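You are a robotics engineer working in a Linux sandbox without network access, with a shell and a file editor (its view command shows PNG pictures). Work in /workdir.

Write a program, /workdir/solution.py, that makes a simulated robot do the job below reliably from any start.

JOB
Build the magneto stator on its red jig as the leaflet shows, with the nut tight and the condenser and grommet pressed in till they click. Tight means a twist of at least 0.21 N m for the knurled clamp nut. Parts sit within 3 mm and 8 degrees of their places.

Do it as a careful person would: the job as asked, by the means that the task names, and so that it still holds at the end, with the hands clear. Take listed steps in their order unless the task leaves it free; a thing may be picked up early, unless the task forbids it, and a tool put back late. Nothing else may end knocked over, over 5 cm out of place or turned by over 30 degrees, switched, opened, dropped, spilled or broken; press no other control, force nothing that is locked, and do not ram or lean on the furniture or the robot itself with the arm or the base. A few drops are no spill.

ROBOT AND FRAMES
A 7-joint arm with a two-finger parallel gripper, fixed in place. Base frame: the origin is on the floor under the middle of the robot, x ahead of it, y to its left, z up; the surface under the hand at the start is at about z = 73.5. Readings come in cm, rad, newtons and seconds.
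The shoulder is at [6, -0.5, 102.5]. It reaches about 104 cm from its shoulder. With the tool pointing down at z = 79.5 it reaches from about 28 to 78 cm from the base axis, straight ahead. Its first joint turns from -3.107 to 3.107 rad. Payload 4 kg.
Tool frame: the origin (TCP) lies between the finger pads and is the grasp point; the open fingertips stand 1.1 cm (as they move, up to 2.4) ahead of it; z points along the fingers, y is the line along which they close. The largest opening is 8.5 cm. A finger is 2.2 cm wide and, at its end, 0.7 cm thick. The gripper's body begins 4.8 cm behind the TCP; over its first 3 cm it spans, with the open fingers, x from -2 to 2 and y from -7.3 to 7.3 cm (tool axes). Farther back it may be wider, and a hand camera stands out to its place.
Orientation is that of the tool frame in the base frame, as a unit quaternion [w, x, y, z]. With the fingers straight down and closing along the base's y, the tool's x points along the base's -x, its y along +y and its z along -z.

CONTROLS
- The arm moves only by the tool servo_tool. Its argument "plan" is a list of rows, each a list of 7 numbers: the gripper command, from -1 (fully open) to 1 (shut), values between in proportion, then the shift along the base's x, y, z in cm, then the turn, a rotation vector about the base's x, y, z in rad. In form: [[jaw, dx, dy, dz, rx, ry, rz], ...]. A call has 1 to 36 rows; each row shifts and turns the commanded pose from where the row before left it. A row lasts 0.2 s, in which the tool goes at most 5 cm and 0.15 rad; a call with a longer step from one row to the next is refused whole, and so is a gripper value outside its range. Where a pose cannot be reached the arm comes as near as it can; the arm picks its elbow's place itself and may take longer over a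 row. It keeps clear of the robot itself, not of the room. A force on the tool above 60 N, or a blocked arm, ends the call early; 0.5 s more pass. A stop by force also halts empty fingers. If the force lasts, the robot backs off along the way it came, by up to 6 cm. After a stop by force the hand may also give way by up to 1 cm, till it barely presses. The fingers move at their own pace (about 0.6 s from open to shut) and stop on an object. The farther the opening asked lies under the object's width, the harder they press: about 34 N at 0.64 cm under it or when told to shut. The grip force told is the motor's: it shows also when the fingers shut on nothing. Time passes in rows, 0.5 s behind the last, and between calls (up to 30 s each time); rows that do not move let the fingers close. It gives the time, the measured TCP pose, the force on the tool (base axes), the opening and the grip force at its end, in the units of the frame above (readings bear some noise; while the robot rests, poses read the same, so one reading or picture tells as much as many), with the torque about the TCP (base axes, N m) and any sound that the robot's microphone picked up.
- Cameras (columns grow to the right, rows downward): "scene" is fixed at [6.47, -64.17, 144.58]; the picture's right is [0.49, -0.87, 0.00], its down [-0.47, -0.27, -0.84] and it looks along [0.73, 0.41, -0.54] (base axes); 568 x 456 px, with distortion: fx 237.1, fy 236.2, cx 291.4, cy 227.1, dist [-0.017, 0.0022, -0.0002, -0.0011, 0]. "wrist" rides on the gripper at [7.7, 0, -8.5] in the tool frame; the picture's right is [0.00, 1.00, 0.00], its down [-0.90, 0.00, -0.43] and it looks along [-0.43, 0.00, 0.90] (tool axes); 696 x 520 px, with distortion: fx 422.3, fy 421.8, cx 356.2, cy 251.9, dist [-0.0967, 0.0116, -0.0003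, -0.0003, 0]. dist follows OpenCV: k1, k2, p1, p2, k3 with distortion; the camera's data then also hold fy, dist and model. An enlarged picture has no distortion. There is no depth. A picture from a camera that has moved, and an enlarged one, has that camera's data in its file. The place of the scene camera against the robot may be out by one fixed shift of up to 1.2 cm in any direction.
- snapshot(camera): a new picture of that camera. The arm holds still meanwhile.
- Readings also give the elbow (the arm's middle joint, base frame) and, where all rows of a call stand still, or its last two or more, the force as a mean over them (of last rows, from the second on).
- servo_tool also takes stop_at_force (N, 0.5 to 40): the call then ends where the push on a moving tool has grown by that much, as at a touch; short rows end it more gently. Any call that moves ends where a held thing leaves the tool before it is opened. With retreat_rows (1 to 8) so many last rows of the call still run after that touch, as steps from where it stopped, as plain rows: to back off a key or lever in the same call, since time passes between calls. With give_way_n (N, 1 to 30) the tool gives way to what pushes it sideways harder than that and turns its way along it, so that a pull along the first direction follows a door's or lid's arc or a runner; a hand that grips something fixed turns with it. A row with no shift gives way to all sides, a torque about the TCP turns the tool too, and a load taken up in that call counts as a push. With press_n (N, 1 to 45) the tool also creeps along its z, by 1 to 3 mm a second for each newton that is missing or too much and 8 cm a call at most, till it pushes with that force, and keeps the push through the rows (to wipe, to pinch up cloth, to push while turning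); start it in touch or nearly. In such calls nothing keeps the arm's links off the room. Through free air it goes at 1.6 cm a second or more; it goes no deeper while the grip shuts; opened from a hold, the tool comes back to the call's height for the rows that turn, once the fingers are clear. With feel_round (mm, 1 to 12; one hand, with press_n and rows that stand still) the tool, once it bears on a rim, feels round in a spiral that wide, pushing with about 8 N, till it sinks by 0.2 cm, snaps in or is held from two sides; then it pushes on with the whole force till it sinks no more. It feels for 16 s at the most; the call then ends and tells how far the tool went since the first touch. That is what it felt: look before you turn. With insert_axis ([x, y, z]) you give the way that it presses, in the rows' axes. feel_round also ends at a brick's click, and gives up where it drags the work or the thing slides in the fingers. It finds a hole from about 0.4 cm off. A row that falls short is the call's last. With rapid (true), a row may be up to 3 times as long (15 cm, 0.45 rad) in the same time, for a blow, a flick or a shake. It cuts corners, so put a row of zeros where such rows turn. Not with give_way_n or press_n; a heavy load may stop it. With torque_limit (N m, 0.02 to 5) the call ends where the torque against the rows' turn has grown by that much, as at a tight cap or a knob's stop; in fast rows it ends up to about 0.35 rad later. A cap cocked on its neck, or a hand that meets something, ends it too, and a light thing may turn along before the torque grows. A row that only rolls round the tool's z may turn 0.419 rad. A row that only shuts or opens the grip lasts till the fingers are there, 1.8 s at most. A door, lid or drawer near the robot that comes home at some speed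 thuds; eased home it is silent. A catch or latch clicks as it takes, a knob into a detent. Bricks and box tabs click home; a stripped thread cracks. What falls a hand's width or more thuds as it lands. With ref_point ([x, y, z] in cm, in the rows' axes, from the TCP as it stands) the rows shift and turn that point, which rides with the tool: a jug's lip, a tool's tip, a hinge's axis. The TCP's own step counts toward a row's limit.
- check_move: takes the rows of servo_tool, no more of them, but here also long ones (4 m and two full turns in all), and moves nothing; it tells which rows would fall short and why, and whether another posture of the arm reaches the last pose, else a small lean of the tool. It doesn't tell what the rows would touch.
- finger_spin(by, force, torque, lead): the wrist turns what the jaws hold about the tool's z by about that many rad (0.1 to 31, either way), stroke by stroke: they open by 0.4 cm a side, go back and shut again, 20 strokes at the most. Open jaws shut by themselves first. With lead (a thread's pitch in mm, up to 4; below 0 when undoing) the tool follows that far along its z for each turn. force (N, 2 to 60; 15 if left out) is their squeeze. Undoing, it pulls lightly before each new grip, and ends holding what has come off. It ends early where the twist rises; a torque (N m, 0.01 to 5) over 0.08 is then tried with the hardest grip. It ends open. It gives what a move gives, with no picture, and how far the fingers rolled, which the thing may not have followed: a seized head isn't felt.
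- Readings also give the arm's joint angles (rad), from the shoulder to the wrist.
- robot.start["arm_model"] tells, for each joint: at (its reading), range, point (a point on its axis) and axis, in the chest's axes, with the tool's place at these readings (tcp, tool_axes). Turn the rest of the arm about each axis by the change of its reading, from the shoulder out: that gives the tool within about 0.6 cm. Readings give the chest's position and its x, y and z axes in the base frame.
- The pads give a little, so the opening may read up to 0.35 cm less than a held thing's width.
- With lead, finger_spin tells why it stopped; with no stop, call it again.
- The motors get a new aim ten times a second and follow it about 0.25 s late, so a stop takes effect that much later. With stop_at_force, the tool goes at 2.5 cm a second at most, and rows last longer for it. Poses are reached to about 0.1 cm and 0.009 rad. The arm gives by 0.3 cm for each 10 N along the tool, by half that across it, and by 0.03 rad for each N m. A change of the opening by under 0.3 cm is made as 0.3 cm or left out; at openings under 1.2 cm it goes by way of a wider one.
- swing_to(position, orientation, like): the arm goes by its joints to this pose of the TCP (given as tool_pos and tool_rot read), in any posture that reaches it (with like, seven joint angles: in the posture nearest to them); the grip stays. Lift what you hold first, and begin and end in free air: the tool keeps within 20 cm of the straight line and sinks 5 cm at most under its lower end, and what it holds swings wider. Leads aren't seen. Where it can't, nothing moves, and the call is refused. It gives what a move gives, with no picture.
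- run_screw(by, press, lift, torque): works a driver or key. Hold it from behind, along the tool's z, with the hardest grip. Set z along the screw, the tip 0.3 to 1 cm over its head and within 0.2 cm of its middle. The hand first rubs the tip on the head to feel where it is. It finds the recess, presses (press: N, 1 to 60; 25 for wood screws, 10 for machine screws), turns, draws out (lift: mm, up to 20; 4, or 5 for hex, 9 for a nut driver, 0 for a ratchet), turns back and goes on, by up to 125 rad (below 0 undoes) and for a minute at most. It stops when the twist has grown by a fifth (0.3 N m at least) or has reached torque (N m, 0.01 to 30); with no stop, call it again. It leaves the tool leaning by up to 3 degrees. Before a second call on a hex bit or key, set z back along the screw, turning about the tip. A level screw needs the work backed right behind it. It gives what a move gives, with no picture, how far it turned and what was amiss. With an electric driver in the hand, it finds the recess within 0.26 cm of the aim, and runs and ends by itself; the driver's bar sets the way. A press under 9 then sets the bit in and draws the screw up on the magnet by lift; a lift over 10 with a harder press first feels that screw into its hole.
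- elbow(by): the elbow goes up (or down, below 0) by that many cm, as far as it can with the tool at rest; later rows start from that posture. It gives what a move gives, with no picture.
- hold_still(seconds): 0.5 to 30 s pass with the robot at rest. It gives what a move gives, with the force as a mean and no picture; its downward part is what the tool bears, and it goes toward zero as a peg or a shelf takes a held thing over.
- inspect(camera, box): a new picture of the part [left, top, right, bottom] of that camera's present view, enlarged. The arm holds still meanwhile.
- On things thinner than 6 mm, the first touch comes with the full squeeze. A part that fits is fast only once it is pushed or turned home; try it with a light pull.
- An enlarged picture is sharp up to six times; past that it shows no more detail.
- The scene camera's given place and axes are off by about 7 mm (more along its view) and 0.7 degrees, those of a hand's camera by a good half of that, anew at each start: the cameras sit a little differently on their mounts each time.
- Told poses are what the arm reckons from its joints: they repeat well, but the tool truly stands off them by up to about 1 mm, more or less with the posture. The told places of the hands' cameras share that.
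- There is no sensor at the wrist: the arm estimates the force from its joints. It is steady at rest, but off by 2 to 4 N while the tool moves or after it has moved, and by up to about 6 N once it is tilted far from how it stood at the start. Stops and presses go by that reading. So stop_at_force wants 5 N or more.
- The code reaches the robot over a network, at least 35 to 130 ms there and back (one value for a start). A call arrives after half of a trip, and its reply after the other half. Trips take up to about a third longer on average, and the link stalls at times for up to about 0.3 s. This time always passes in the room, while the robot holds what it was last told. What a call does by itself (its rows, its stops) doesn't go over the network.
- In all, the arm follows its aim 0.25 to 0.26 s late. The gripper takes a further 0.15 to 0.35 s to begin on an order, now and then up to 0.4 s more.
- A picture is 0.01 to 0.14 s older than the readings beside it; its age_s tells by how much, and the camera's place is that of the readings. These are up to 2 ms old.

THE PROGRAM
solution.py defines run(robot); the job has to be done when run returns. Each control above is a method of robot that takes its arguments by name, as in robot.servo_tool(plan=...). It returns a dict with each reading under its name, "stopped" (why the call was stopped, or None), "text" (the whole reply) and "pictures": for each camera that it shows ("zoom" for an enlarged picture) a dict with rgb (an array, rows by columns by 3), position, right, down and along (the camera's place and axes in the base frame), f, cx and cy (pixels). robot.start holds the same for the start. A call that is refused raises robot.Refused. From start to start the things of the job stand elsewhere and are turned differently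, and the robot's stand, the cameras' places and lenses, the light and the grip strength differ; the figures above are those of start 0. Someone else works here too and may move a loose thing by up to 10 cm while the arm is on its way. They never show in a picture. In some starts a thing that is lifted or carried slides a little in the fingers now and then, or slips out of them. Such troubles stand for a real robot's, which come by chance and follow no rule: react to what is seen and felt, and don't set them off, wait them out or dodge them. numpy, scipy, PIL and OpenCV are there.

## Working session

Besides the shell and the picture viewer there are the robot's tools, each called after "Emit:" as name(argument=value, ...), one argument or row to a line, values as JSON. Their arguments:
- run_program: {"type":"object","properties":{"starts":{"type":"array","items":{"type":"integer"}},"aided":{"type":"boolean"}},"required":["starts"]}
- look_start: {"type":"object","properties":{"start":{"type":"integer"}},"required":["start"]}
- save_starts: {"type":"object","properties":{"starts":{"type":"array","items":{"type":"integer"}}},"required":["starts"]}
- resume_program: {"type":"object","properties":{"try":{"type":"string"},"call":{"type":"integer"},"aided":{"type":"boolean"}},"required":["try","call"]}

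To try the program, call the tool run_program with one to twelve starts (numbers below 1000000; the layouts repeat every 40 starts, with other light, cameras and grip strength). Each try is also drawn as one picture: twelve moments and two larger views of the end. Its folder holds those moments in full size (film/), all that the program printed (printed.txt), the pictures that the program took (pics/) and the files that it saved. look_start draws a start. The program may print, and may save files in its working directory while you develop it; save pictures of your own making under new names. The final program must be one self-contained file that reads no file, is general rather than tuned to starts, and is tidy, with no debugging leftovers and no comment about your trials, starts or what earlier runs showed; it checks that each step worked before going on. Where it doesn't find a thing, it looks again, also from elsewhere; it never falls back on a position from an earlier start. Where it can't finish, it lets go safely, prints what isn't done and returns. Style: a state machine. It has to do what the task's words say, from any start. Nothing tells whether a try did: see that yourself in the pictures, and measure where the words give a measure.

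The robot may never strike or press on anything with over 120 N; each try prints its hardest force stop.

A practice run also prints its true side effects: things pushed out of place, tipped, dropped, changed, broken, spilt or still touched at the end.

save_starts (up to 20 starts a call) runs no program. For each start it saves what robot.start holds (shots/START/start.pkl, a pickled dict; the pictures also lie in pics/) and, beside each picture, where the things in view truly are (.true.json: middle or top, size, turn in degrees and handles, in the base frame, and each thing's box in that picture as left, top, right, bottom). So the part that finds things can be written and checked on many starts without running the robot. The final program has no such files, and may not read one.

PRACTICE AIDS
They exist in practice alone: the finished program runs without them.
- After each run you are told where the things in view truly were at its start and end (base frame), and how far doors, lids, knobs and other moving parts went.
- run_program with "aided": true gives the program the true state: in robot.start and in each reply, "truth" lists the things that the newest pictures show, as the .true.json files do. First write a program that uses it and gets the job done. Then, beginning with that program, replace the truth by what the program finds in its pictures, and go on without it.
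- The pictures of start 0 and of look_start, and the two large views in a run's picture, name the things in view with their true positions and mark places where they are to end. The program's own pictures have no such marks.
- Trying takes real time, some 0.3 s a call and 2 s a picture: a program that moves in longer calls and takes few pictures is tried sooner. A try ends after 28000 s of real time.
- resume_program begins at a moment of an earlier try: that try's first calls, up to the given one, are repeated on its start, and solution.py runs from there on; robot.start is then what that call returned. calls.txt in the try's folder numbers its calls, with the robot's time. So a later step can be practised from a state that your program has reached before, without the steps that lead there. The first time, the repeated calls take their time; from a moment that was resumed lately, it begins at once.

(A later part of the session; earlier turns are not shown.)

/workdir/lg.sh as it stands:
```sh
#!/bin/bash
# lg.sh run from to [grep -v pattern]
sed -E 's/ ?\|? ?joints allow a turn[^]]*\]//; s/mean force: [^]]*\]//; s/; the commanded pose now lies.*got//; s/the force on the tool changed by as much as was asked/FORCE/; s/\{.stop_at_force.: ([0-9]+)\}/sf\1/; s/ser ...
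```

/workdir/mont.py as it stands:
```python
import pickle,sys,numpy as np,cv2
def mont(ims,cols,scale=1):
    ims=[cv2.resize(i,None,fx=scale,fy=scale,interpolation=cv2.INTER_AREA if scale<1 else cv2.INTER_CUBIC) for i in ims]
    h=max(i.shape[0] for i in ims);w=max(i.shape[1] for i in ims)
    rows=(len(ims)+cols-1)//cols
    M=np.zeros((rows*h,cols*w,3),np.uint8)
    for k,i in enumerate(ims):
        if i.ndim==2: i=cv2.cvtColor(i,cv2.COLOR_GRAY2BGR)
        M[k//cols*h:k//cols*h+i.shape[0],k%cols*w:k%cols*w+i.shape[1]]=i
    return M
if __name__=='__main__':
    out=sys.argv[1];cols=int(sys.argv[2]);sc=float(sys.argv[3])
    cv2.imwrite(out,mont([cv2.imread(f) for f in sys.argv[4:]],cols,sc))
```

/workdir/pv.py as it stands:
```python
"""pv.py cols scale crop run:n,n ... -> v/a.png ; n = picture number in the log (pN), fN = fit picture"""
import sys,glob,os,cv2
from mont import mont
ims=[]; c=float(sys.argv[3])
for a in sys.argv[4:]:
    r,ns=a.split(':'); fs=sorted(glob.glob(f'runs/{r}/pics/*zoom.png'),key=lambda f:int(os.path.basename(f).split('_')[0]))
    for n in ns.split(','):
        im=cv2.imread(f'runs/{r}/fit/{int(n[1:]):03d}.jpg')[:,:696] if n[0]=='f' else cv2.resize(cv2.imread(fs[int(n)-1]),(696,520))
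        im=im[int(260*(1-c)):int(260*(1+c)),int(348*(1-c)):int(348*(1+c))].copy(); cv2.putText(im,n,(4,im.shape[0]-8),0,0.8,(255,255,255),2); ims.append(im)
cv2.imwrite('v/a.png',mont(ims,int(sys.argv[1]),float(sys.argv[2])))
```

```bash
cd /workdir && ./lg.sh 015_start7 1198 1260 | grep -E 'sf40|seated' | cut -c1-170; for s in 2 9 10 12 14; do ./lg.sh 015_start$s | awk '/INSERT conden/{f=1} f' | grep -E 'sf|press_n|seated' | head -4| cut -c1-210; done; python3 pv.py 4 0.8 0.7 015_start7:183,184,185,187 015_start6:189,f206,190,191
```

```text
1198.3 #631 26 sf40 [ 3.63 -5.26 5.97] F [0. 0. 6.] w 0.0 e133 q7 0.1 | stopped in row 25: FORCE
1202.8 fit202 seated sup 0.99 seen 36 shift [-0. -0. 0.14] turn [-0.4 0.3 0.4]
1213.9 #639 26 sf40 [ 3.54 -5.18 5.95] F [ 1. -1. 6.] w 0.0 e132 q7 -0.3 | stopped in row 24: FORCE
1220.5 fit204 seated sup 0.99 seen 36 shift [0.02 0. 0.17] turn [-0.1 -0.4 0. ]
1231.4 #647 26 sf40 [ 3.6 -5.09 5.94] F [-1. -1. 6.] w 0.0 e133 q7 1.0 | stopped in row 24: FORCE
1236.2 fit206 seated sup 0.98 seen 36 shift [-0. -0.01 0.16] turn [-0. 0. -0.1]
1247.4 #655 26 sf40 [ 3.62 -5.11 5.93] F [ 0. -2. 7.] w 0.0 e133 q7 1.0 | stopped in row 25: FORCE
1253.4 fit208 seated sup 0.92 seen 37 shift [0.02 0.01 0.17] turn [-0. -0.3 0.2]
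1277.3 #674 13 sf7 [ 3.12 -5.35 4.34] F [ 3. 0. -0.] w 1.6 e129 q7 -0.8 | stopped in row 9: FORCE
1286.1 #675 2 {'press_n': 10, 'feel_round': 3, 'insert_axis': array([ 0., -0., -1.])} [ 3.04 -5.48 3.98] F [ 2. 0. -1.] w 1.6 e130 q7 -0.8 | the tool went since the first touch: [-0.1, -0.1, 0.02] | stopped in 
1290.7 #676 20 sf28 [ 3.09 -5.44 3.65] F [ 4. 0. -1.] w 1.56 e129 q7 -0.8 | heard: snap | stopped in row 20: FORCE
1297.8 fit224 seated sup 0.91 seen 36 shift [-0.01 0.04 0.05] turn [ 0.4 -0.2 0.1]
1243.2 #621 13 sf7 [ 3.27 -5.24 3.98] F [2. 1. 2.] w 1.6 e129 q7 -0.7 | stopped in row 13: FORCE
1247.8 #622 20 sf28 [ 3.28 -5.31 3.65] F [3. 0. 3.] w 1.55 e129 q7 -0.6 | heard: snap | stopped in row 19: FORCE
1255.0 fit215 seated sup 0.95 seen 36 shift [ 0.02 -0.02 0.05] turn [-0.2 -0.5 -0.1]
1262.7 fit216 seated sup 0.96 seen 69 shift [-0. -0. -0.11] turn [-0.2 0. 0.3]
1373.8 #749 13 sf7 [ 3.13 -5.53 3.9 ] F [0. 1. 7.] w 1.56 e129 q7 -1.0
1378.3 #750 20 sf28 [ 3.14 -5.52 3.7 ] F [0. 1. 3.] w 1.56 e128 q7 -1.0 | heard: snap | stopped in row 20: FORCE
1385.5 fit247 seated sup 0.98 seen 36 shift [ 0.01 -0.01 0.03] turn [-0.3 -0.4 0.4]
1392.7 fit248 seated sup 0.97 seen 71 shift [ 0.01 0.04 -0.02] turn [-0.2 0.5 0.2]
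1379.2 #694 13 sf7 [ 2.99 -5.62 4.35] F [-0. -0. 1.] w 1.6 e131 q7 -0.9 | stopped in row 10: FORCE
1388.2 #695 2 {'press_n': 10, 'feel_round': 3, 'insert_axis': array([-0., 0., -1.])} [ 2.87 -5.68 3.98] F [-0. 1. 2.] w 1.6 e131 q7 -0.9 | the tool went since the first touch: [-0.12, -0.06, 0.02] | stopped in 
1393.0 #696 20 sf28 [ 2.92 -5.65 3.62] F [1. 1. 2.] w 1.6 e131 q7 -0.9 | heard: snap | stopped in row 20: FORCE
1400.2 fit227 seated sup 0.98 seen 36 shift [ 0.01 -0.01 0.04] turn [-0.5 -0.7 -0.4]
1454.6 #770 13 sf7 [ 3.19 -5.58 3.85] F [-0. -1. 2.] w 1.56 e123 q7 -0.6 | stopped in row 13: FORCE
1459.3 #771 20 sf28 [ 3.22 -5.61 3.62] F [-2. -0. 3.] w 1.56 e123 q7 -0.6 | heard: snap | stopped in row 20: FORCE
1466.6 fit260 seated sup 0.93 seen 36 shift [-0.01 -0.02 0.06] turn [-0.2 -0.1 0.3]
1476.0 fit261 seated sup 0.96 seen 70 shift [ 0.08 -0.01 0.02] turn [ 0.3 -0.3 0.3]
```

View /workdir/v/a.png

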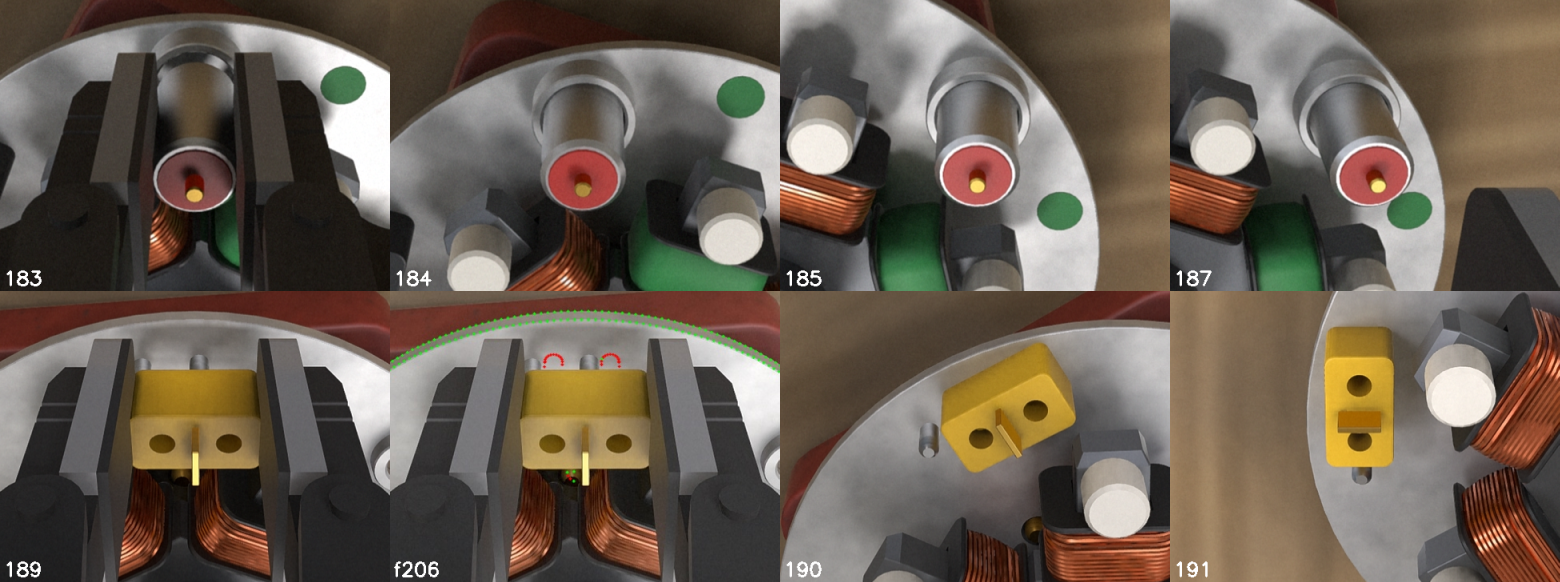

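```bash
cd /workdir && wc -l src/*.py && cat src/00_head.py src/10_geo.py src/20_things.py
```

```text
    12 src/00_head.py
   233 src/10_geo.py
   297 src/20_things.py
   142 src/30_arm.py
   247 src/40_see.py
   397 src/50_find.py
   237 src/60_plan.py
   504 src/70_job.py
  2069 total
import math
from collections import Counter
from contextlib import suppress
from functools import cached_property, lru_cache
from itertools import product

import cv2
import numpy as np
from scipy.spatial.transform import Rotation

PI = np.pi
cv2.setNumThreads(1)
# ---------------------------------------------------------------- frames (4 x 4, cm and rad)

EX, EY, EZ = np.eye(3)


def frame(pos=(0, 0, 0), turn=(0, 0, 0)):
    T = np.eye(4)
    T[:3, :3] = cv2.Rodrigues(np.array(turn, float))[0]
    T[:3, 3] = pos
    return T


def shift(x=0.0, y=0.0, z=0.0):
    return frame((x, y, z))


def rot_x(a):
    return frame(turn=(a, 0, 0))


def rot_y(a):
    return frame(turn=(0, a, 0))


def rot_z(a):
    return frame(turn=(0, 0, a))


SPINS = [rot_z(k * PI / 12) for k in range(24)]


def inv(T):
    return np.linalg.inv(T)


def apply(T, pts):
    return np.asarray(pts, float) @ T[:3, :3].T + T[:3, 3]


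def turn_of(T):
    return Rotation.from_matrix(T[:3, :3]).as_rotvec()


def moved(T, by):
    return frame(by) @ T


def turned(T, turn, about=None):
    """T turned by a rotation vector in outer axes, about a point (its origin if left out)."""
    about = T[:3, 3] if about is None else np.asarray(about)
    return frame(about, turn) @ frame(-about) @ T


def norm(v):
    return np.linalg.norm(v, axis=-1)


def unit(v):
    return v / np.maximum(norm(v), 1e-12)[..., None]


def cross(a, b):
    return np.array([a[1] * b[2] - a[2] * b[1], a[2] * b[0] - a[0] * b[2], a[0] * b[1] - a[1] * b[0]])


def wrap(a):
    return (a + PI) % (2 * PI) - PI


def turn_between(a, b):
    """The shortest rotation vector that takes direction a to direction b."""
    axis = np.cross(a, b)
    if norm(axis) < 1e-9:
        axis = np.cross(a, EX if abs(a[0]) < 0.9 else EY)
    return unit(axis) * np.arctan2(norm(np.cross(a, b)), np.dot(a, b))


def stepped(pose, step):
    return pose @ frame(step[:3], step[3:])


def step_between(a, b):
    change = inv(a) @ b
    return np.r_[change[:3, 3], turn_of(change)]


def gap(A, B):
    """Distance and angle between two frames."""
    return norm(A[:3, 3] - B[:3, 3]), norm(turn_of(inv(A) @ B))


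# ---------------------------------------------------------------- solid models

def circle(r, n=None):
    """An outline: the directions of its sides' normals and their distances from the middle."""
    n = n or (64 if r > 3 else 32 if r > 0.5 else 20)
    return np.arange(n) * 2 * PI / n, np.full(n, r * (1 - (PI / n) ** 2 / 6))


def hexagon(flats):
    return (np.arange(6) + 0.5) * PI / 3, np.full(6, flats / 2)


def rect(a, b, r=0.0):
    ang = np.arange(20 if r else 4) * 2 * PI / (20 if r else 4)
    return ang, np.abs(np.cos(ang)) * (a / 2 - r) + np.abs(np.sin(ang)) * (b / 2 - r) + r


class Loft:
    """A convex solid: an outline swept along z through rings (z, inset), less convex holes."""

    def __init__(self, stuff, outline, rings, at=None, holes=(), edged=True):
        self.stuff, self.holes, self.edged = stuff, holes, edged
        at = np.eye(4) if at is None else at
        rings = np.array([r if isinstance(r, tuple) else (r, 0.0) for r in rings], float)
        ang, dist = outline
        side = np.c_[np.cos(ang), np.sin(ang)]
        pairs = np.stack([np.roll(side, 1, 0), side], 1)
        verts = []
        for z, inset in rings:
            xy = np.linalg.solve(pairs, (np.c_[np.roll(dist, 1), dist] - inset)[..., None])[..., 0]
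            verts.append(np.c_[xy, np.full(len(xy), z)])
        bands = [unit(np.c_[side * dz, np.full(len(side), di)]) for dz, di in np.diff(rings, axis=0)]
        self.verts = apply(at, np.array(verts))
        self.bands = np.array(bands) @ at[:3, :3].T
        self.axis = at[:3, 2]
        self.normals = np.vstack([*self.bands, -self.axis, self.axis])
        corners = self.verts.reshape(-1, 3)
        self.offsets = (corners @ self.normals.T).max(0)
        self.middle = (corners.min(0) + corners.max(0)) / 2
        self.radius = norm(corners - self.middle).max()

    def edges(self):
        """Rows of both ends of each edge and the normals of the two faces that meet there."""
        cap = np.tile(self.axis, (self.verts.shape[1], 1))
        faces = [-cap, *self.bands, cap]
        rows = [np.hstack([v, np.roll(v, -1, 0), faces[k], faces[k + 1]])
                for k, v in enumerate(self.verts)]
        rows += [np.hstack([self.verts[k], self.verts[k + 1], np.roll(b, 1, 0), b])
                 for k, b in enumerate(self.bands)]
        return np.vstack(rows)

    def span(self, eye, rays, grow=0.0):
        """Where each ray from the eye enters and leaves the convex hull."""
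        speed = rays @ self.normals.T
        speed[np.abs(speed) < 1e-9] = 1e-9
        t = (self.offsets + grow - self.normals @ eye) / speed
        return np.where(speed < 0, t, -1e9).max(1), np.where(speed > 0, t, 1e9).min(1)

    def hit(self, eye, rays, shrink=0.0):
        """How far along each unit ray the solid is met (inf: it is missed)."""
        out = np.full(len(rays), np.inf)
        to = self.middle - eye
        near = np.flatnonzero(to @ to - (rays @ to) ** 2 < self.radius ** 2)
        if len(near):
            first, last = self.span(eye, rays[near], -shrink)
            for hole in self.holes:
                begin, end = hole.span(eye, rays[near], shrink + 1e-4)
                first = np.where((begin <= first) & (first < end), end, first)
            out[near] = np.where((first < last) & (first > 0), first, np.inf)
        return out

    def distance(self, pts):
        """A lower bound of each point's distance from the convex hull, below 0 inside it."""
        return (pts @ self.normals.T - self.offsets).max(-1)


class Model:
    """A rigid thing made of lofts, with points sampled along its edges."""

    def __init__(self, lofts, pitch=0.1, marks=()):
        self.lofts = lofts
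        self.corners = np.vstack([s.verts.reshape(-1, 3) for s in lofts])
        self.middle = (self.corners.min(0) + self.corners.max(0)) / 2
        self.radius = norm(self.corners - self.middle).max()
        rows = [s.edges() for s in lofts if s.edged]
        rows += [h.edges() for s in lofts for h in s.holes if h.edged]
        for outline, at in marks:
            flat = Loft(None, outline, [-1, 0], at).edges()
            rows.append(flat[len(outline[0]):2 * len(outline[0])])
        a, b, left, right = np.split(np.vstack(rows), 4, axis=1)
        count = np.ceil(norm(b - a) / pitch - 0.013).astype(int)
        k = np.repeat(np.arange(len(a)), count)
        part = (np.concatenate([np.arange(n) for n in count]) + 0.5) / count[k]
        self.pts = a[k] + (b - a)[k] * part[:, None]
        self.along = unit(b - a)[k]
        self.length = norm(b - a)[k] / count[k]
        self.left, self.right = left[k], right[k]
        self.sharp = (self.left * self.right).sum(1) < np.cos(np.radians(28))

    def cast(self, eye, rays, shrink=0.0):
        """Depth of each ray's first hit, and the number of the loft that it meets."""
        depth = np.array([s.hit(eye, rays, shrink) for s in self.lofts])
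        return depth.min(0), depth.argmin(0)

    @cached_property
    def skin(self):
        """Evenly spread surface points: places, normals, areas and the numbers of their lofts."""
        rng, hits = np.random.default_rng(0), []
        for way in unit(rng.standard_normal((60, 3))):
            spots = np.cross(way, rng.standard_normal((250, 3)))
            spots = unit(spots) * np.sqrt(rng.random((250, 1))) * self.radius
            eye = self.middle + way * 200
            rays = unit(self.middle + spots - eye)
            depth, loft = self.cast(eye, rays)
            met = np.isfinite(depth)
            hits.append(np.c_[eye + rays[met] * depth[met, None], loft[met]])
        hits, rows = np.vstack(hits), []
        for k, loft in enumerate(self.lofts):
            pts = hits[hits[:, 3] == k, :3]
            pts = pts[loft.distance(pts) > -0.01]
            away, owner, chosen = np.full(len(pts), np.inf), np.zeros(len(pts), int), []
            for n in range(min(len(pts), 6 + 150 * len(pts) // len(hits))):
                chosen.append(pts[away.argmax()])
                new = norm(pts - chosen[-1])
                owner[new < away], away = n, np.minimum(away, new)
            for point, count in zip(chosen, np.bincount(owner) * max(1, 0.03 * len(hits) / (len(pts) + 1))):
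                normal = loft.normals[(loft.normals @ point - loft.offsets).argmax()]
                rows.append([*point, *normal, count * 4 * PI * self.radius ** 2 / (60 * 250), k])
        rows = np.array(rows, np.float32)
        return rows[:, :3], rows[:, 3:6], rows[:, 6], rows[:, 7].astype(int)

    def hides(self, eye, pts, margin=0.0):
        """Which points lie behind this thing, as seen from the eye."""
        to = pts - eye
        return self.cast(eye, unit(to), 0.004 - margin)[0] < norm(to) - 0.02

    def seen_edges(self, eye):
        """Numbers of the edge points that show: creases and the silhouette."""
        to = eye - self.pts
        rim = ((to * self.left).sum(1) > 0) != ((to * self.right).sum(1) > 0)
        idx = np.flatnonzero(self.sharp | rim)
        return idx[~self.hides(eye, self.pts[idx])]


# ---------------------------------------------------------------- the things of the job (cm)

def disc(stuff, r, rings, at=None, holes=(), edged=True):
    return Loft(stuff, circle(r), rings, at, holes, edged)


def box(stuff, a, b, rings, at=None, r=0.0, holes=(), edged=True):
    return Loft(stuff, rect(a, b, r), rings, at, holes, edged)


def hex_hole(top, edged=True):
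    return Loft(None, hexagon(1.85), [0, top], edged=edged)


# The jig's frame: on the post's axis, on top of the grey disc, with the white triangle at -x.
TABLE_TOP = 73.5
BOARD_Z, TABLE_Z, STUD_TOP = -3.2, -4.2, 5.2
TRIANGLE = shift(-4.62, 0, -1.2)
GROMMET_SEAT, CONDENSER_SEAT = shift(-3.0, 5.196), shift(3.0, -5.196)
POLES = [rot_z(PI / 6 + k * PI / 3) for k in range(6)]
ALONG_X = rot_y(PI / 2)

JIG = Model([box('red', 11.17, 11.17, [-3.0, -1.22], r=1.2),
             disc('iron', 3.6, [-1.22, 0]),
             Loft('steel', hexagon(1.8), [0, 2.45, (3.18, 0.44)]),
             disc('steel', 0.4, [3.18, 5.0, (STUD_TOP, 0.09)]),
             disc('brass', 0.245, [0, 0.4, (0.58, 0.08)], shift(-2.8))], 0.15,
            marks=[((np.radians([0, 120, 240]), np.full(3, 0.43)), TRIANGLE)])


BOARD = Model([box('board', 27, 64, [TABLE_Z, BOARD_Z], shift(2))], 0.5)
RACK_HOLES = [shift(5, -11 - 3.6 * k, -2.85) for k in range(6)]
FIXTURES = Model([box('beech', 2.18, 20.17, [BOARD_Z, -1.6], shift(5, -20),
                      holes=[disc(None, 0.245, [0, 1.25], at) for at in RACK_HOLES]),
                  box('beech', 2.2, 2.2, [BOARD_Z, -2.3], shift(11.5, -28.5)),
                  box('beech', 2.0, 2.0, [BOARD_Z, -2.4], shift(-6.5, 27.5))], 0.3)

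# Room that the test rig, its leads and the rag take up beside the board.
CLUTTER = Model([box(None, 30, 22, [TABLE_Z, -2.8], shift(22.5, -49.2)),
                 box(None, 28, 20, [TABLE_Z, 3], shift(22.5, -50.5)),
                 box(None, 12, 21, [TABLE_Z, 22], shift(32, -49.5)),
                 box(None, 24, 18, [TABLE_Z, -2], shift(-4, -51)),
                 box(None, 28, 21, [TABLE_Z, 8], shift(1, 48.5))], 30)

# The leaflet's frame: on the table, in the middle of its lower edge; it leans back along x.
LEAFLET = Model([box('paper', 0.02, 42, [0, 30], shift(z=0.33) @ rot_y(0.52))], 0.4)
LEAFLET_STAND = Model([box('paper', 20, 42.4, [-0.2, 30.2], shift(-0.15, 0, 0.33) @ rot_y(0.52) @ shift(10))], 9)


def plate_model():
    pins = [shift(-6.12, y) for y in (-0.6, 0.6)] + [shift(6.12, y) for y in (-0.9, 0.9)]
    holes = [hex_hole(0.3, False), disc(None, 0.37, [0, 0.3], shift(-2.8)),
             disc(None, 0.53, [0, 0.3], GROMMET_SEAT, edged=False)]
    return Model([disc('alu', 7.2, [0, 0.3], holes=holes),
                  disc('alu', 1.8, [0.3, 1.2], holes=[hex_hole(1.2)]),
                  disc('alu', 0.83, [0.3, 0.6], GROMMET_SEAT, [disc(None, 0.53, [0, 0.6], GROMMET_SEAT)]),
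                  disc('alu', 1.04, [0.3, 0.97], CONDENSER_SEAT, [disc(None, 0.87, [0.3, 0.97], CONDENSER_SEAT)]),
                  *[disc('steel', 0.185, [0.3, 1.0, (1.15, 0.07)], at) for at in pins],
                  disc('blue', 0.5, [0.3, 0.305], shift(0, 6.4)),
                  disc('green', 0.5, [0.3, 0.305], shift(0, -6.4))], 0.15)


def core_model():
    poles = [box('iron', 1.0, 1.39, [2.65, 5.22, (5.51, 0.13)], at @ shift(z=0.5) @ ALONG_X,
                 holes=[disc(None, 0.215, [0, 1], at @ shift(4.91))]) for at in POLES]
    return Model([Loft('iron', hexagon(5.3), [0, 1], holes=[hex_hole(1, False)]),
                  disc('iron', 1.6, [1, 2], holes=[hex_hole(2)]), *poles], 0.12)


def coil_model(wire):
    bore, tunnel = (box(None, 1.11, 1.51, [-0.75, 0.75], ALONG_X, edged=e) for e in (True, False))
    return Model([box('black', 2.2, 2.8, [-0.75, -0.66], ALONG_X, 0.43, [bore]),
                  box('black', 2.2, 2.8, [0.66, 0.75], ALONG_X, 0.43, [tunnel]),
                  box(wire, 2.0, 2.6, [-0.66, 0.66], ALONG_X, 0.5, [tunnel], edged=False)])


def block_model(stuff, length, height, r, pitch, top):
    holes = [disc(None, 0.233, [0, height], shift(0, y)) for y in (-pitch, pitch)]
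    return Model([box(stuff, 1.29, length, [0, height], r=r, holes=holes), top], 0.07)


def pinch(z, width, a, b, turn=np.eye(4)):
    """Two faces to hold: a tool frame between them, their distance and their half sizes in it."""
    return shift(z=z) @ turn @ rot_y(PI), width, a, b


class Kind:
    """A kind of part; its z axis points up when it is built in.

    rests: (the part's axis that points down, quarter turns from upright) for each way it can lie;
    same: turns about its middle that leave it the same, besides any about z for a round part;
    body: the number of the loft that the fingers hold.
    """

    def __init__(self, name, model, pinches, rests, same=(), is_round=False, body=0):
        self.name, self.model, self.pinches, self.is_round = name, model, pinches, is_round
        self.same = [turned(np.eye(4), turn, model.middle) for turn in [(0, 0, 0), *same]]
        self.rests, self.body = rests, model.lofts[body]
        self.is_wide = model.radius > 4

    def ways_to_lie(self, down):
        """All of its rests; a round part is rolled so that its side faces along down."""
        spin = rot_z(np.arctan2(down[1], down[0]) * self.is_round)
        ways = [((spin @ same)[:3, :3] @ axis, flips) for axis, flips in self.rests for same in self.same]
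        return [way for k, way in enumerate(ways) if all(way[0] @ axis < 0.9 for axis, _ in ways[:k])]

    def rest_near(self, down):
        return max(self.ways_to_lie(down), key=lambda way: way[0] @ down)


UPRIGHT, ON_SIDE, ON_END, INVERTED = (-EZ, 0), (EX, 1), (EY, 1), (EZ, 2)
LEANING = unit(np.array([0.86, 0, -0.51]))
HALF_TURNS = PI * np.eye(3)
ACROSS_X, ACROSS_Z = rot_z(PI / 2), rot_x(PI / 2)

PLATE = Kind('back plate', plate_model(), [pinch(0.75, 3.6, 0, 0.45)], [UPRIGHT], body=1)
CORE = Kind('core', core_model(), [pinch(1.5, 3.2, 0, 0.5)], [UPRIGHT],
            [k * PI / 3 * EZ for k in range(1, 6)], body=1)
WASHER = Kind('washer', Model([disc('steel', 1.39, [0, 0.4], holes=[disc(None, 0.48, [0, 0.4])])]),
              [pinch(0.2, 2.78, 0, 0.2)], [UPRIGHT], HALF_TURNS[:1], True)
NUT = Kind('nut', Model([disc('brass', 1.465, [0.37, 1.34, (1.4, 0.06)], holes=[disc(None, 0.43, [0.37, 1.4])]),
                         disc('brass', 1.27, [0, 0.37], holes=[disc(None, 0.45, [0, 0.37])])]),
           [pinch(0.87, 3.0, 0, 0.5), pinch(0.7, 1.4, 0.85, 0.85, ACROSS_Z)], [UPRIGHT, ON_SIDE, INVERTED], is_round=True)
BLUE_COIL, GREEN_COIL, COPPER_COIL = COILS = [
    Kind(wire + ' coil', coil_model(wire),
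         [pinch(0, 2.8, 0.72, 0.75), pinch(0, 1.5, 1.2, 1.0, ACROSS_X), pinch(0, 2.2, 0.72, 1.05, ACROSS_Z)],
         [UPRIGHT, ON_SIDE, ON_END], HALF_TURNS, body=2) for wire in ('blue', 'green', 'copper')]
PEG = Kind('peg', Model([disc('white', 0.2, [(0, 0.04), 0.1, 1.25]),
                         disc('white', 0.6, [1.25, 2.08, (2.2, 0.07)])], 0.07),
           [pinch(1.7, 1.2, 0, 0.43), pinch(1.1, 2.2, 0.15, 0.15, ACROSS_Z)], [UPRIGHT, ON_SIDE, INVERTED], is_round=True, body=1)
TERMINAL = Kind('terminal block',
                block_model('yellow', 2.39, 1.3, 0.2, 0.6, box('brass', 0.8, 0.1, [1.3, 1.9])),
                [pinch(0.65, 1.29, 1.0, 0.62, ACROSS_X), pinch(0.65, 2.39, 0.45, 0.62),
                 pinch(0.95, 1.9, 0.4, 0.2, ACROSS_Z)],
                [UPRIGHT, ON_SIDE, ON_END], HALF_TURNS[2:])
PICKUP = Kind('pickup', block_model('black', 2.79, 1.4, 0.3, 0.9, disc('steel', 0.3, [1.4, 1.48])),
              [pinch(0.7, 1.29, 1.1, 0.67, ACROSS_X), pinch(0.7, 2.79, 0.35, 0.67),
               pinch(0.74, 1.48, 0.3, 0.3, ACROSS_Z)],
              [UPRIGHT, ON_SIDE, ON_END, INVERTED], HALF_TURNS[2:])
GROMMET = Kind('grommet', Model([disc('black', 0.5, [(0, 0.09), 0.18, 0.63]),
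                                 disc('black', 0.85, [(0.63, 0.09), 0.75, 1.45, (1.55, 0.09)],
                                      holes=[disc(None, 0.25, [0.9, 1.55])])], 0.07),
               [pinch(1.1, 1.7, 0, 0.35), pinch(0.775, 1.55, 0.3, 0.3, ACROSS_Z)],
               [UPRIGHT, ON_SIDE, INVERTED], is_round=True, body=1)
CONDENSER = Kind('condenser', Model([disc('steel', 0.8, [(0, 0.12), 0.1, 2.48, (2.58, 0.12)]),
                                     disc('red', 0.65, [2.58, 2.63]),
                                     disc('brass', 0.15, [2.63, 3.0])], 0.08),
                 [pinch(1.7, 1.6, 0, 0.75), pinch(1.5, 3.0, 0.2, 0.2, ACROSS_Z)], [UPRIGHT, ON_SIDE], is_round=True)
KINDS = [PLATE, CORE, WASHER, NUT, *COILS, PEG, TERMINAL, PICKUP, GROMMET, CONDENSER]


class Part:
    """A part and its pose. One found in pictures also has a score for the find, the share of its
    edges that showed, the number of views, and the kinds that it might be as well."""

    score, support, views, rivals = np.inf, 1.0, 2, ()

    def __init__(self, kind, pose):
        self.kind, self.pose = kind, pose

    @property
    def middle(self):
        return apply(self.pose, self.kind.model.middle)

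    @property
    def flips(self):
        """The quarter turns that it takes to set the part upright."""
        return self.kind.rest_near(-self.pose[2, :3])[1]

    @property
    def solid(self):
        return self.kind.model, self.pose

    def takes_in(self, point):
        point = apply(inv(self.pose), point)
        return min(loft.distance(point) for loft in self.kind.model.lofts) < 0.3

    def like(self, pose):
        """Of the poses in which the part looks as it does now, the one nearest to the given one."""
        options = [self.pose @ same for same in self.kind.same]
        if self.kind.is_round:
            spins = [(inv(T) @ pose)[:2, :2] for T in options]
            options = [T @ rot_z(np.arctan2(s[1, 0] - s[0, 1], s[0, 0] + s[1, 1]))
                       for T, s in zip(options, spins)]
        return min(options, key=lambda T: gap(T, pose)[1])

    def miss(self, pose):
        """How far the part's middle and its axes are from that pose."""
        return norm(self.middle - apply(pose, self.kind.model.middle)), gap(self.like(pose), pose)[1]


class Seat(Part):
    """A part's place on its carrier.

    The part goes in along way (in its own axes) and is engaged for the last run of it. It is let
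    go with spare left to go, where the fingers have no room for the rest; the hand may lean by
    tilt. A seat is tried once its part has been put in, locked once that has clicked or is
    tight, and filled once it has been checked.
    """

    def __init__(self, kind, carrier, at, run, spare=0.0, way=-EZ, tilt=0.2):
        self.kind, self.carrier, self.at = kind, carrier, at
        self.tried = self.locked = self.filled = False
        self.run, self.spare, self.own_way, self.tilt = run, spare, way, tilt

    @property
    def pose(self):
        return self.carrier.pose @ self.at

    @pose.setter
    def pose(self, pose):
        self.at = inv(self.carrier.pose) @ pose

    @property
    def way(self):
        return self.pose[:3, :3] @ self.own_way

    def short(self, part):
        """How far the part still has to go in."""
        return (self.middle - part.middle) @ self.way

    def engages(self, part):
        """Whether the part is somewhere on its way in."""
        short = self.short(part)
        return short < self.run + 0.3 and norm(part.middle - self.middle + short * self.way) < 0.8


def leaflet_steps(jig):
    """The seats in the order in which the leaflet fills them."""
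    plate = Seat(PLATE, jig, shift(), STUD_TOP, tilt=0.4)
    core = Seat(CORE, jig, shift(z=1.2), STUD_TOP - 1.2, tilt=0.4)
    coils = zip([BLUE_COIL, GREEN_COIL] + 4 * [COPPER_COIL], [POLES[k] for k in (1, 4, 0, 2, 3, 5)])
    return [plate, core, Seat(WASHER, core, shift(z=2.0), 2.0, 0.2),
            Seat(NUT, core, shift(z=2.4), 1.6, 0.7, tilt=0.03),
            *[Seat(kind, core, pole @ shift(3.4, 0, 0.5), 2.85, 1.3, -EX) for kind, pole in coils],
            *[Seat(PEG, core, pole @ shift(4.91, 0, -0.25), 1.25, 0.35) for pole in POLES],
            Seat(TERMINAL, plate, shift(-6.12, 0, 0.3), 0.9),
            Seat(PICKUP, plate, shift(6.12, 0, 0.3), 0.9),
            Seat(GROMMET, plate, GROMMET_SEAT @ shift(z=-0.03), 0.63),
            Seat(CONDENSER, plate, CONDENSER_SEAT @ shift(z=0.3), 0.6)]


# ---------------------------------------------------------------- the hand, in the tool's frame

OPEN = 8.5
CAMERA = frame((7.69, 0, -8.48), (0, -0.4448, 0)) @ rot_z(PI / 2)


def tip(width):
    """How far the fingertips stand ahead of the TCP at this opening."""
    return np.sqrt(5.715 ** 2 - (width / 2 - 0.5) ** 2) - 3.2


def finger_frames(width):
    """For each finger: the middle of its tip's inner edge, with y pointing outward."""
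    return [rot_z(a) @ shift(0, width / 2, tip(width)) for a in (0, PI)]


def finger_model():
    ang = np.r_[np.arange(9) * PI / 8, 1.5 * PI]
    outline = ang, np.r_[np.abs(np.cos(ang[:9])) * 0.68 - np.sin(ang[:9]) * 0.4 + 0.4, 3.74]
    across = rot_x(PI / 2)
    return Model([Loft('black', outline, [-0.155, 0], across),
                  Loft('pad', outline, [-0.667, -0.155], across),
                  box('black', 1.3, 0.72, [-5, -1.1, (-0.6, 0.1)], shift(0, 1.02), edged=False),
                  box('black', 3.9, 2.9, [-9, -3.9], shift(0, 1.6), edged=False)], 0.08)


FINGER = finger_model()


def shell(xs, ys, zs, pitch):
    """Points on the faces of a box."""
    axes = [np.linspace(a, b, int(np.ceil((b - a) / pitch)) + 1) for a, b in (xs, ys, zs)]
    pts = np.stack(np.meshgrid(*axes), -1).reshape(-1, 3)
    return pts[((pts == pts.min(0)) | (pts == pts.max(0))).any(1)]


HAND_BODY = np.vstack([shell((-2, 2), (-7.2, 7.2), (-8.5, -4.8), 1.4),
                       shell((-5.5, 3.9), (-2, 2), (-10.5, -6.5), 1.4),
                       shell((6.6, 9.6), (-1.4, 1.4), (-11, -8.1), 1.4),
                       shell((3.5, 9.6), (-3, 3), (-14, -11), 1.5),
                       *[np.c_[r * np.cos(np.arange(16) * PI / 8), r * np.sin(np.arange(16) * PI / 8), [z] * 16]
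                         for r, z in [(3.9, -8), (3.9, -10), *[(4.8, z) for z in range(-12, -38, -3)]]]])


@lru_cache(maxsize=64)
def finger_points(width, play):
    """Points on the room that the fingers take up from this opening to one wider by play a side."""
    back = [(x, np.interp(z, (0.5, 1.1, 4.9), (1.15, 1.4, 3.15)) + play, -z)
            for x in (-0.7, -0.35, 0, 0.35, 0.7) for z in np.arange(0.5, 5, 0.3)]
    pts = np.vstack([shell((-1.1, 1.1), (0.05, 0.72 + play), (-1.6, 0), 0.45),
                     shell((-1.1, 1.1), (0.05, 0.72 + play), (-3.8, -2.1), 0.75), back,
                     shell((-1.95, 1.95), (0.2, 3 + play), (-5, -3.9), 1.1)])
    return np.vstack([apply(at, pts) for at in finger_frames(width)])
```

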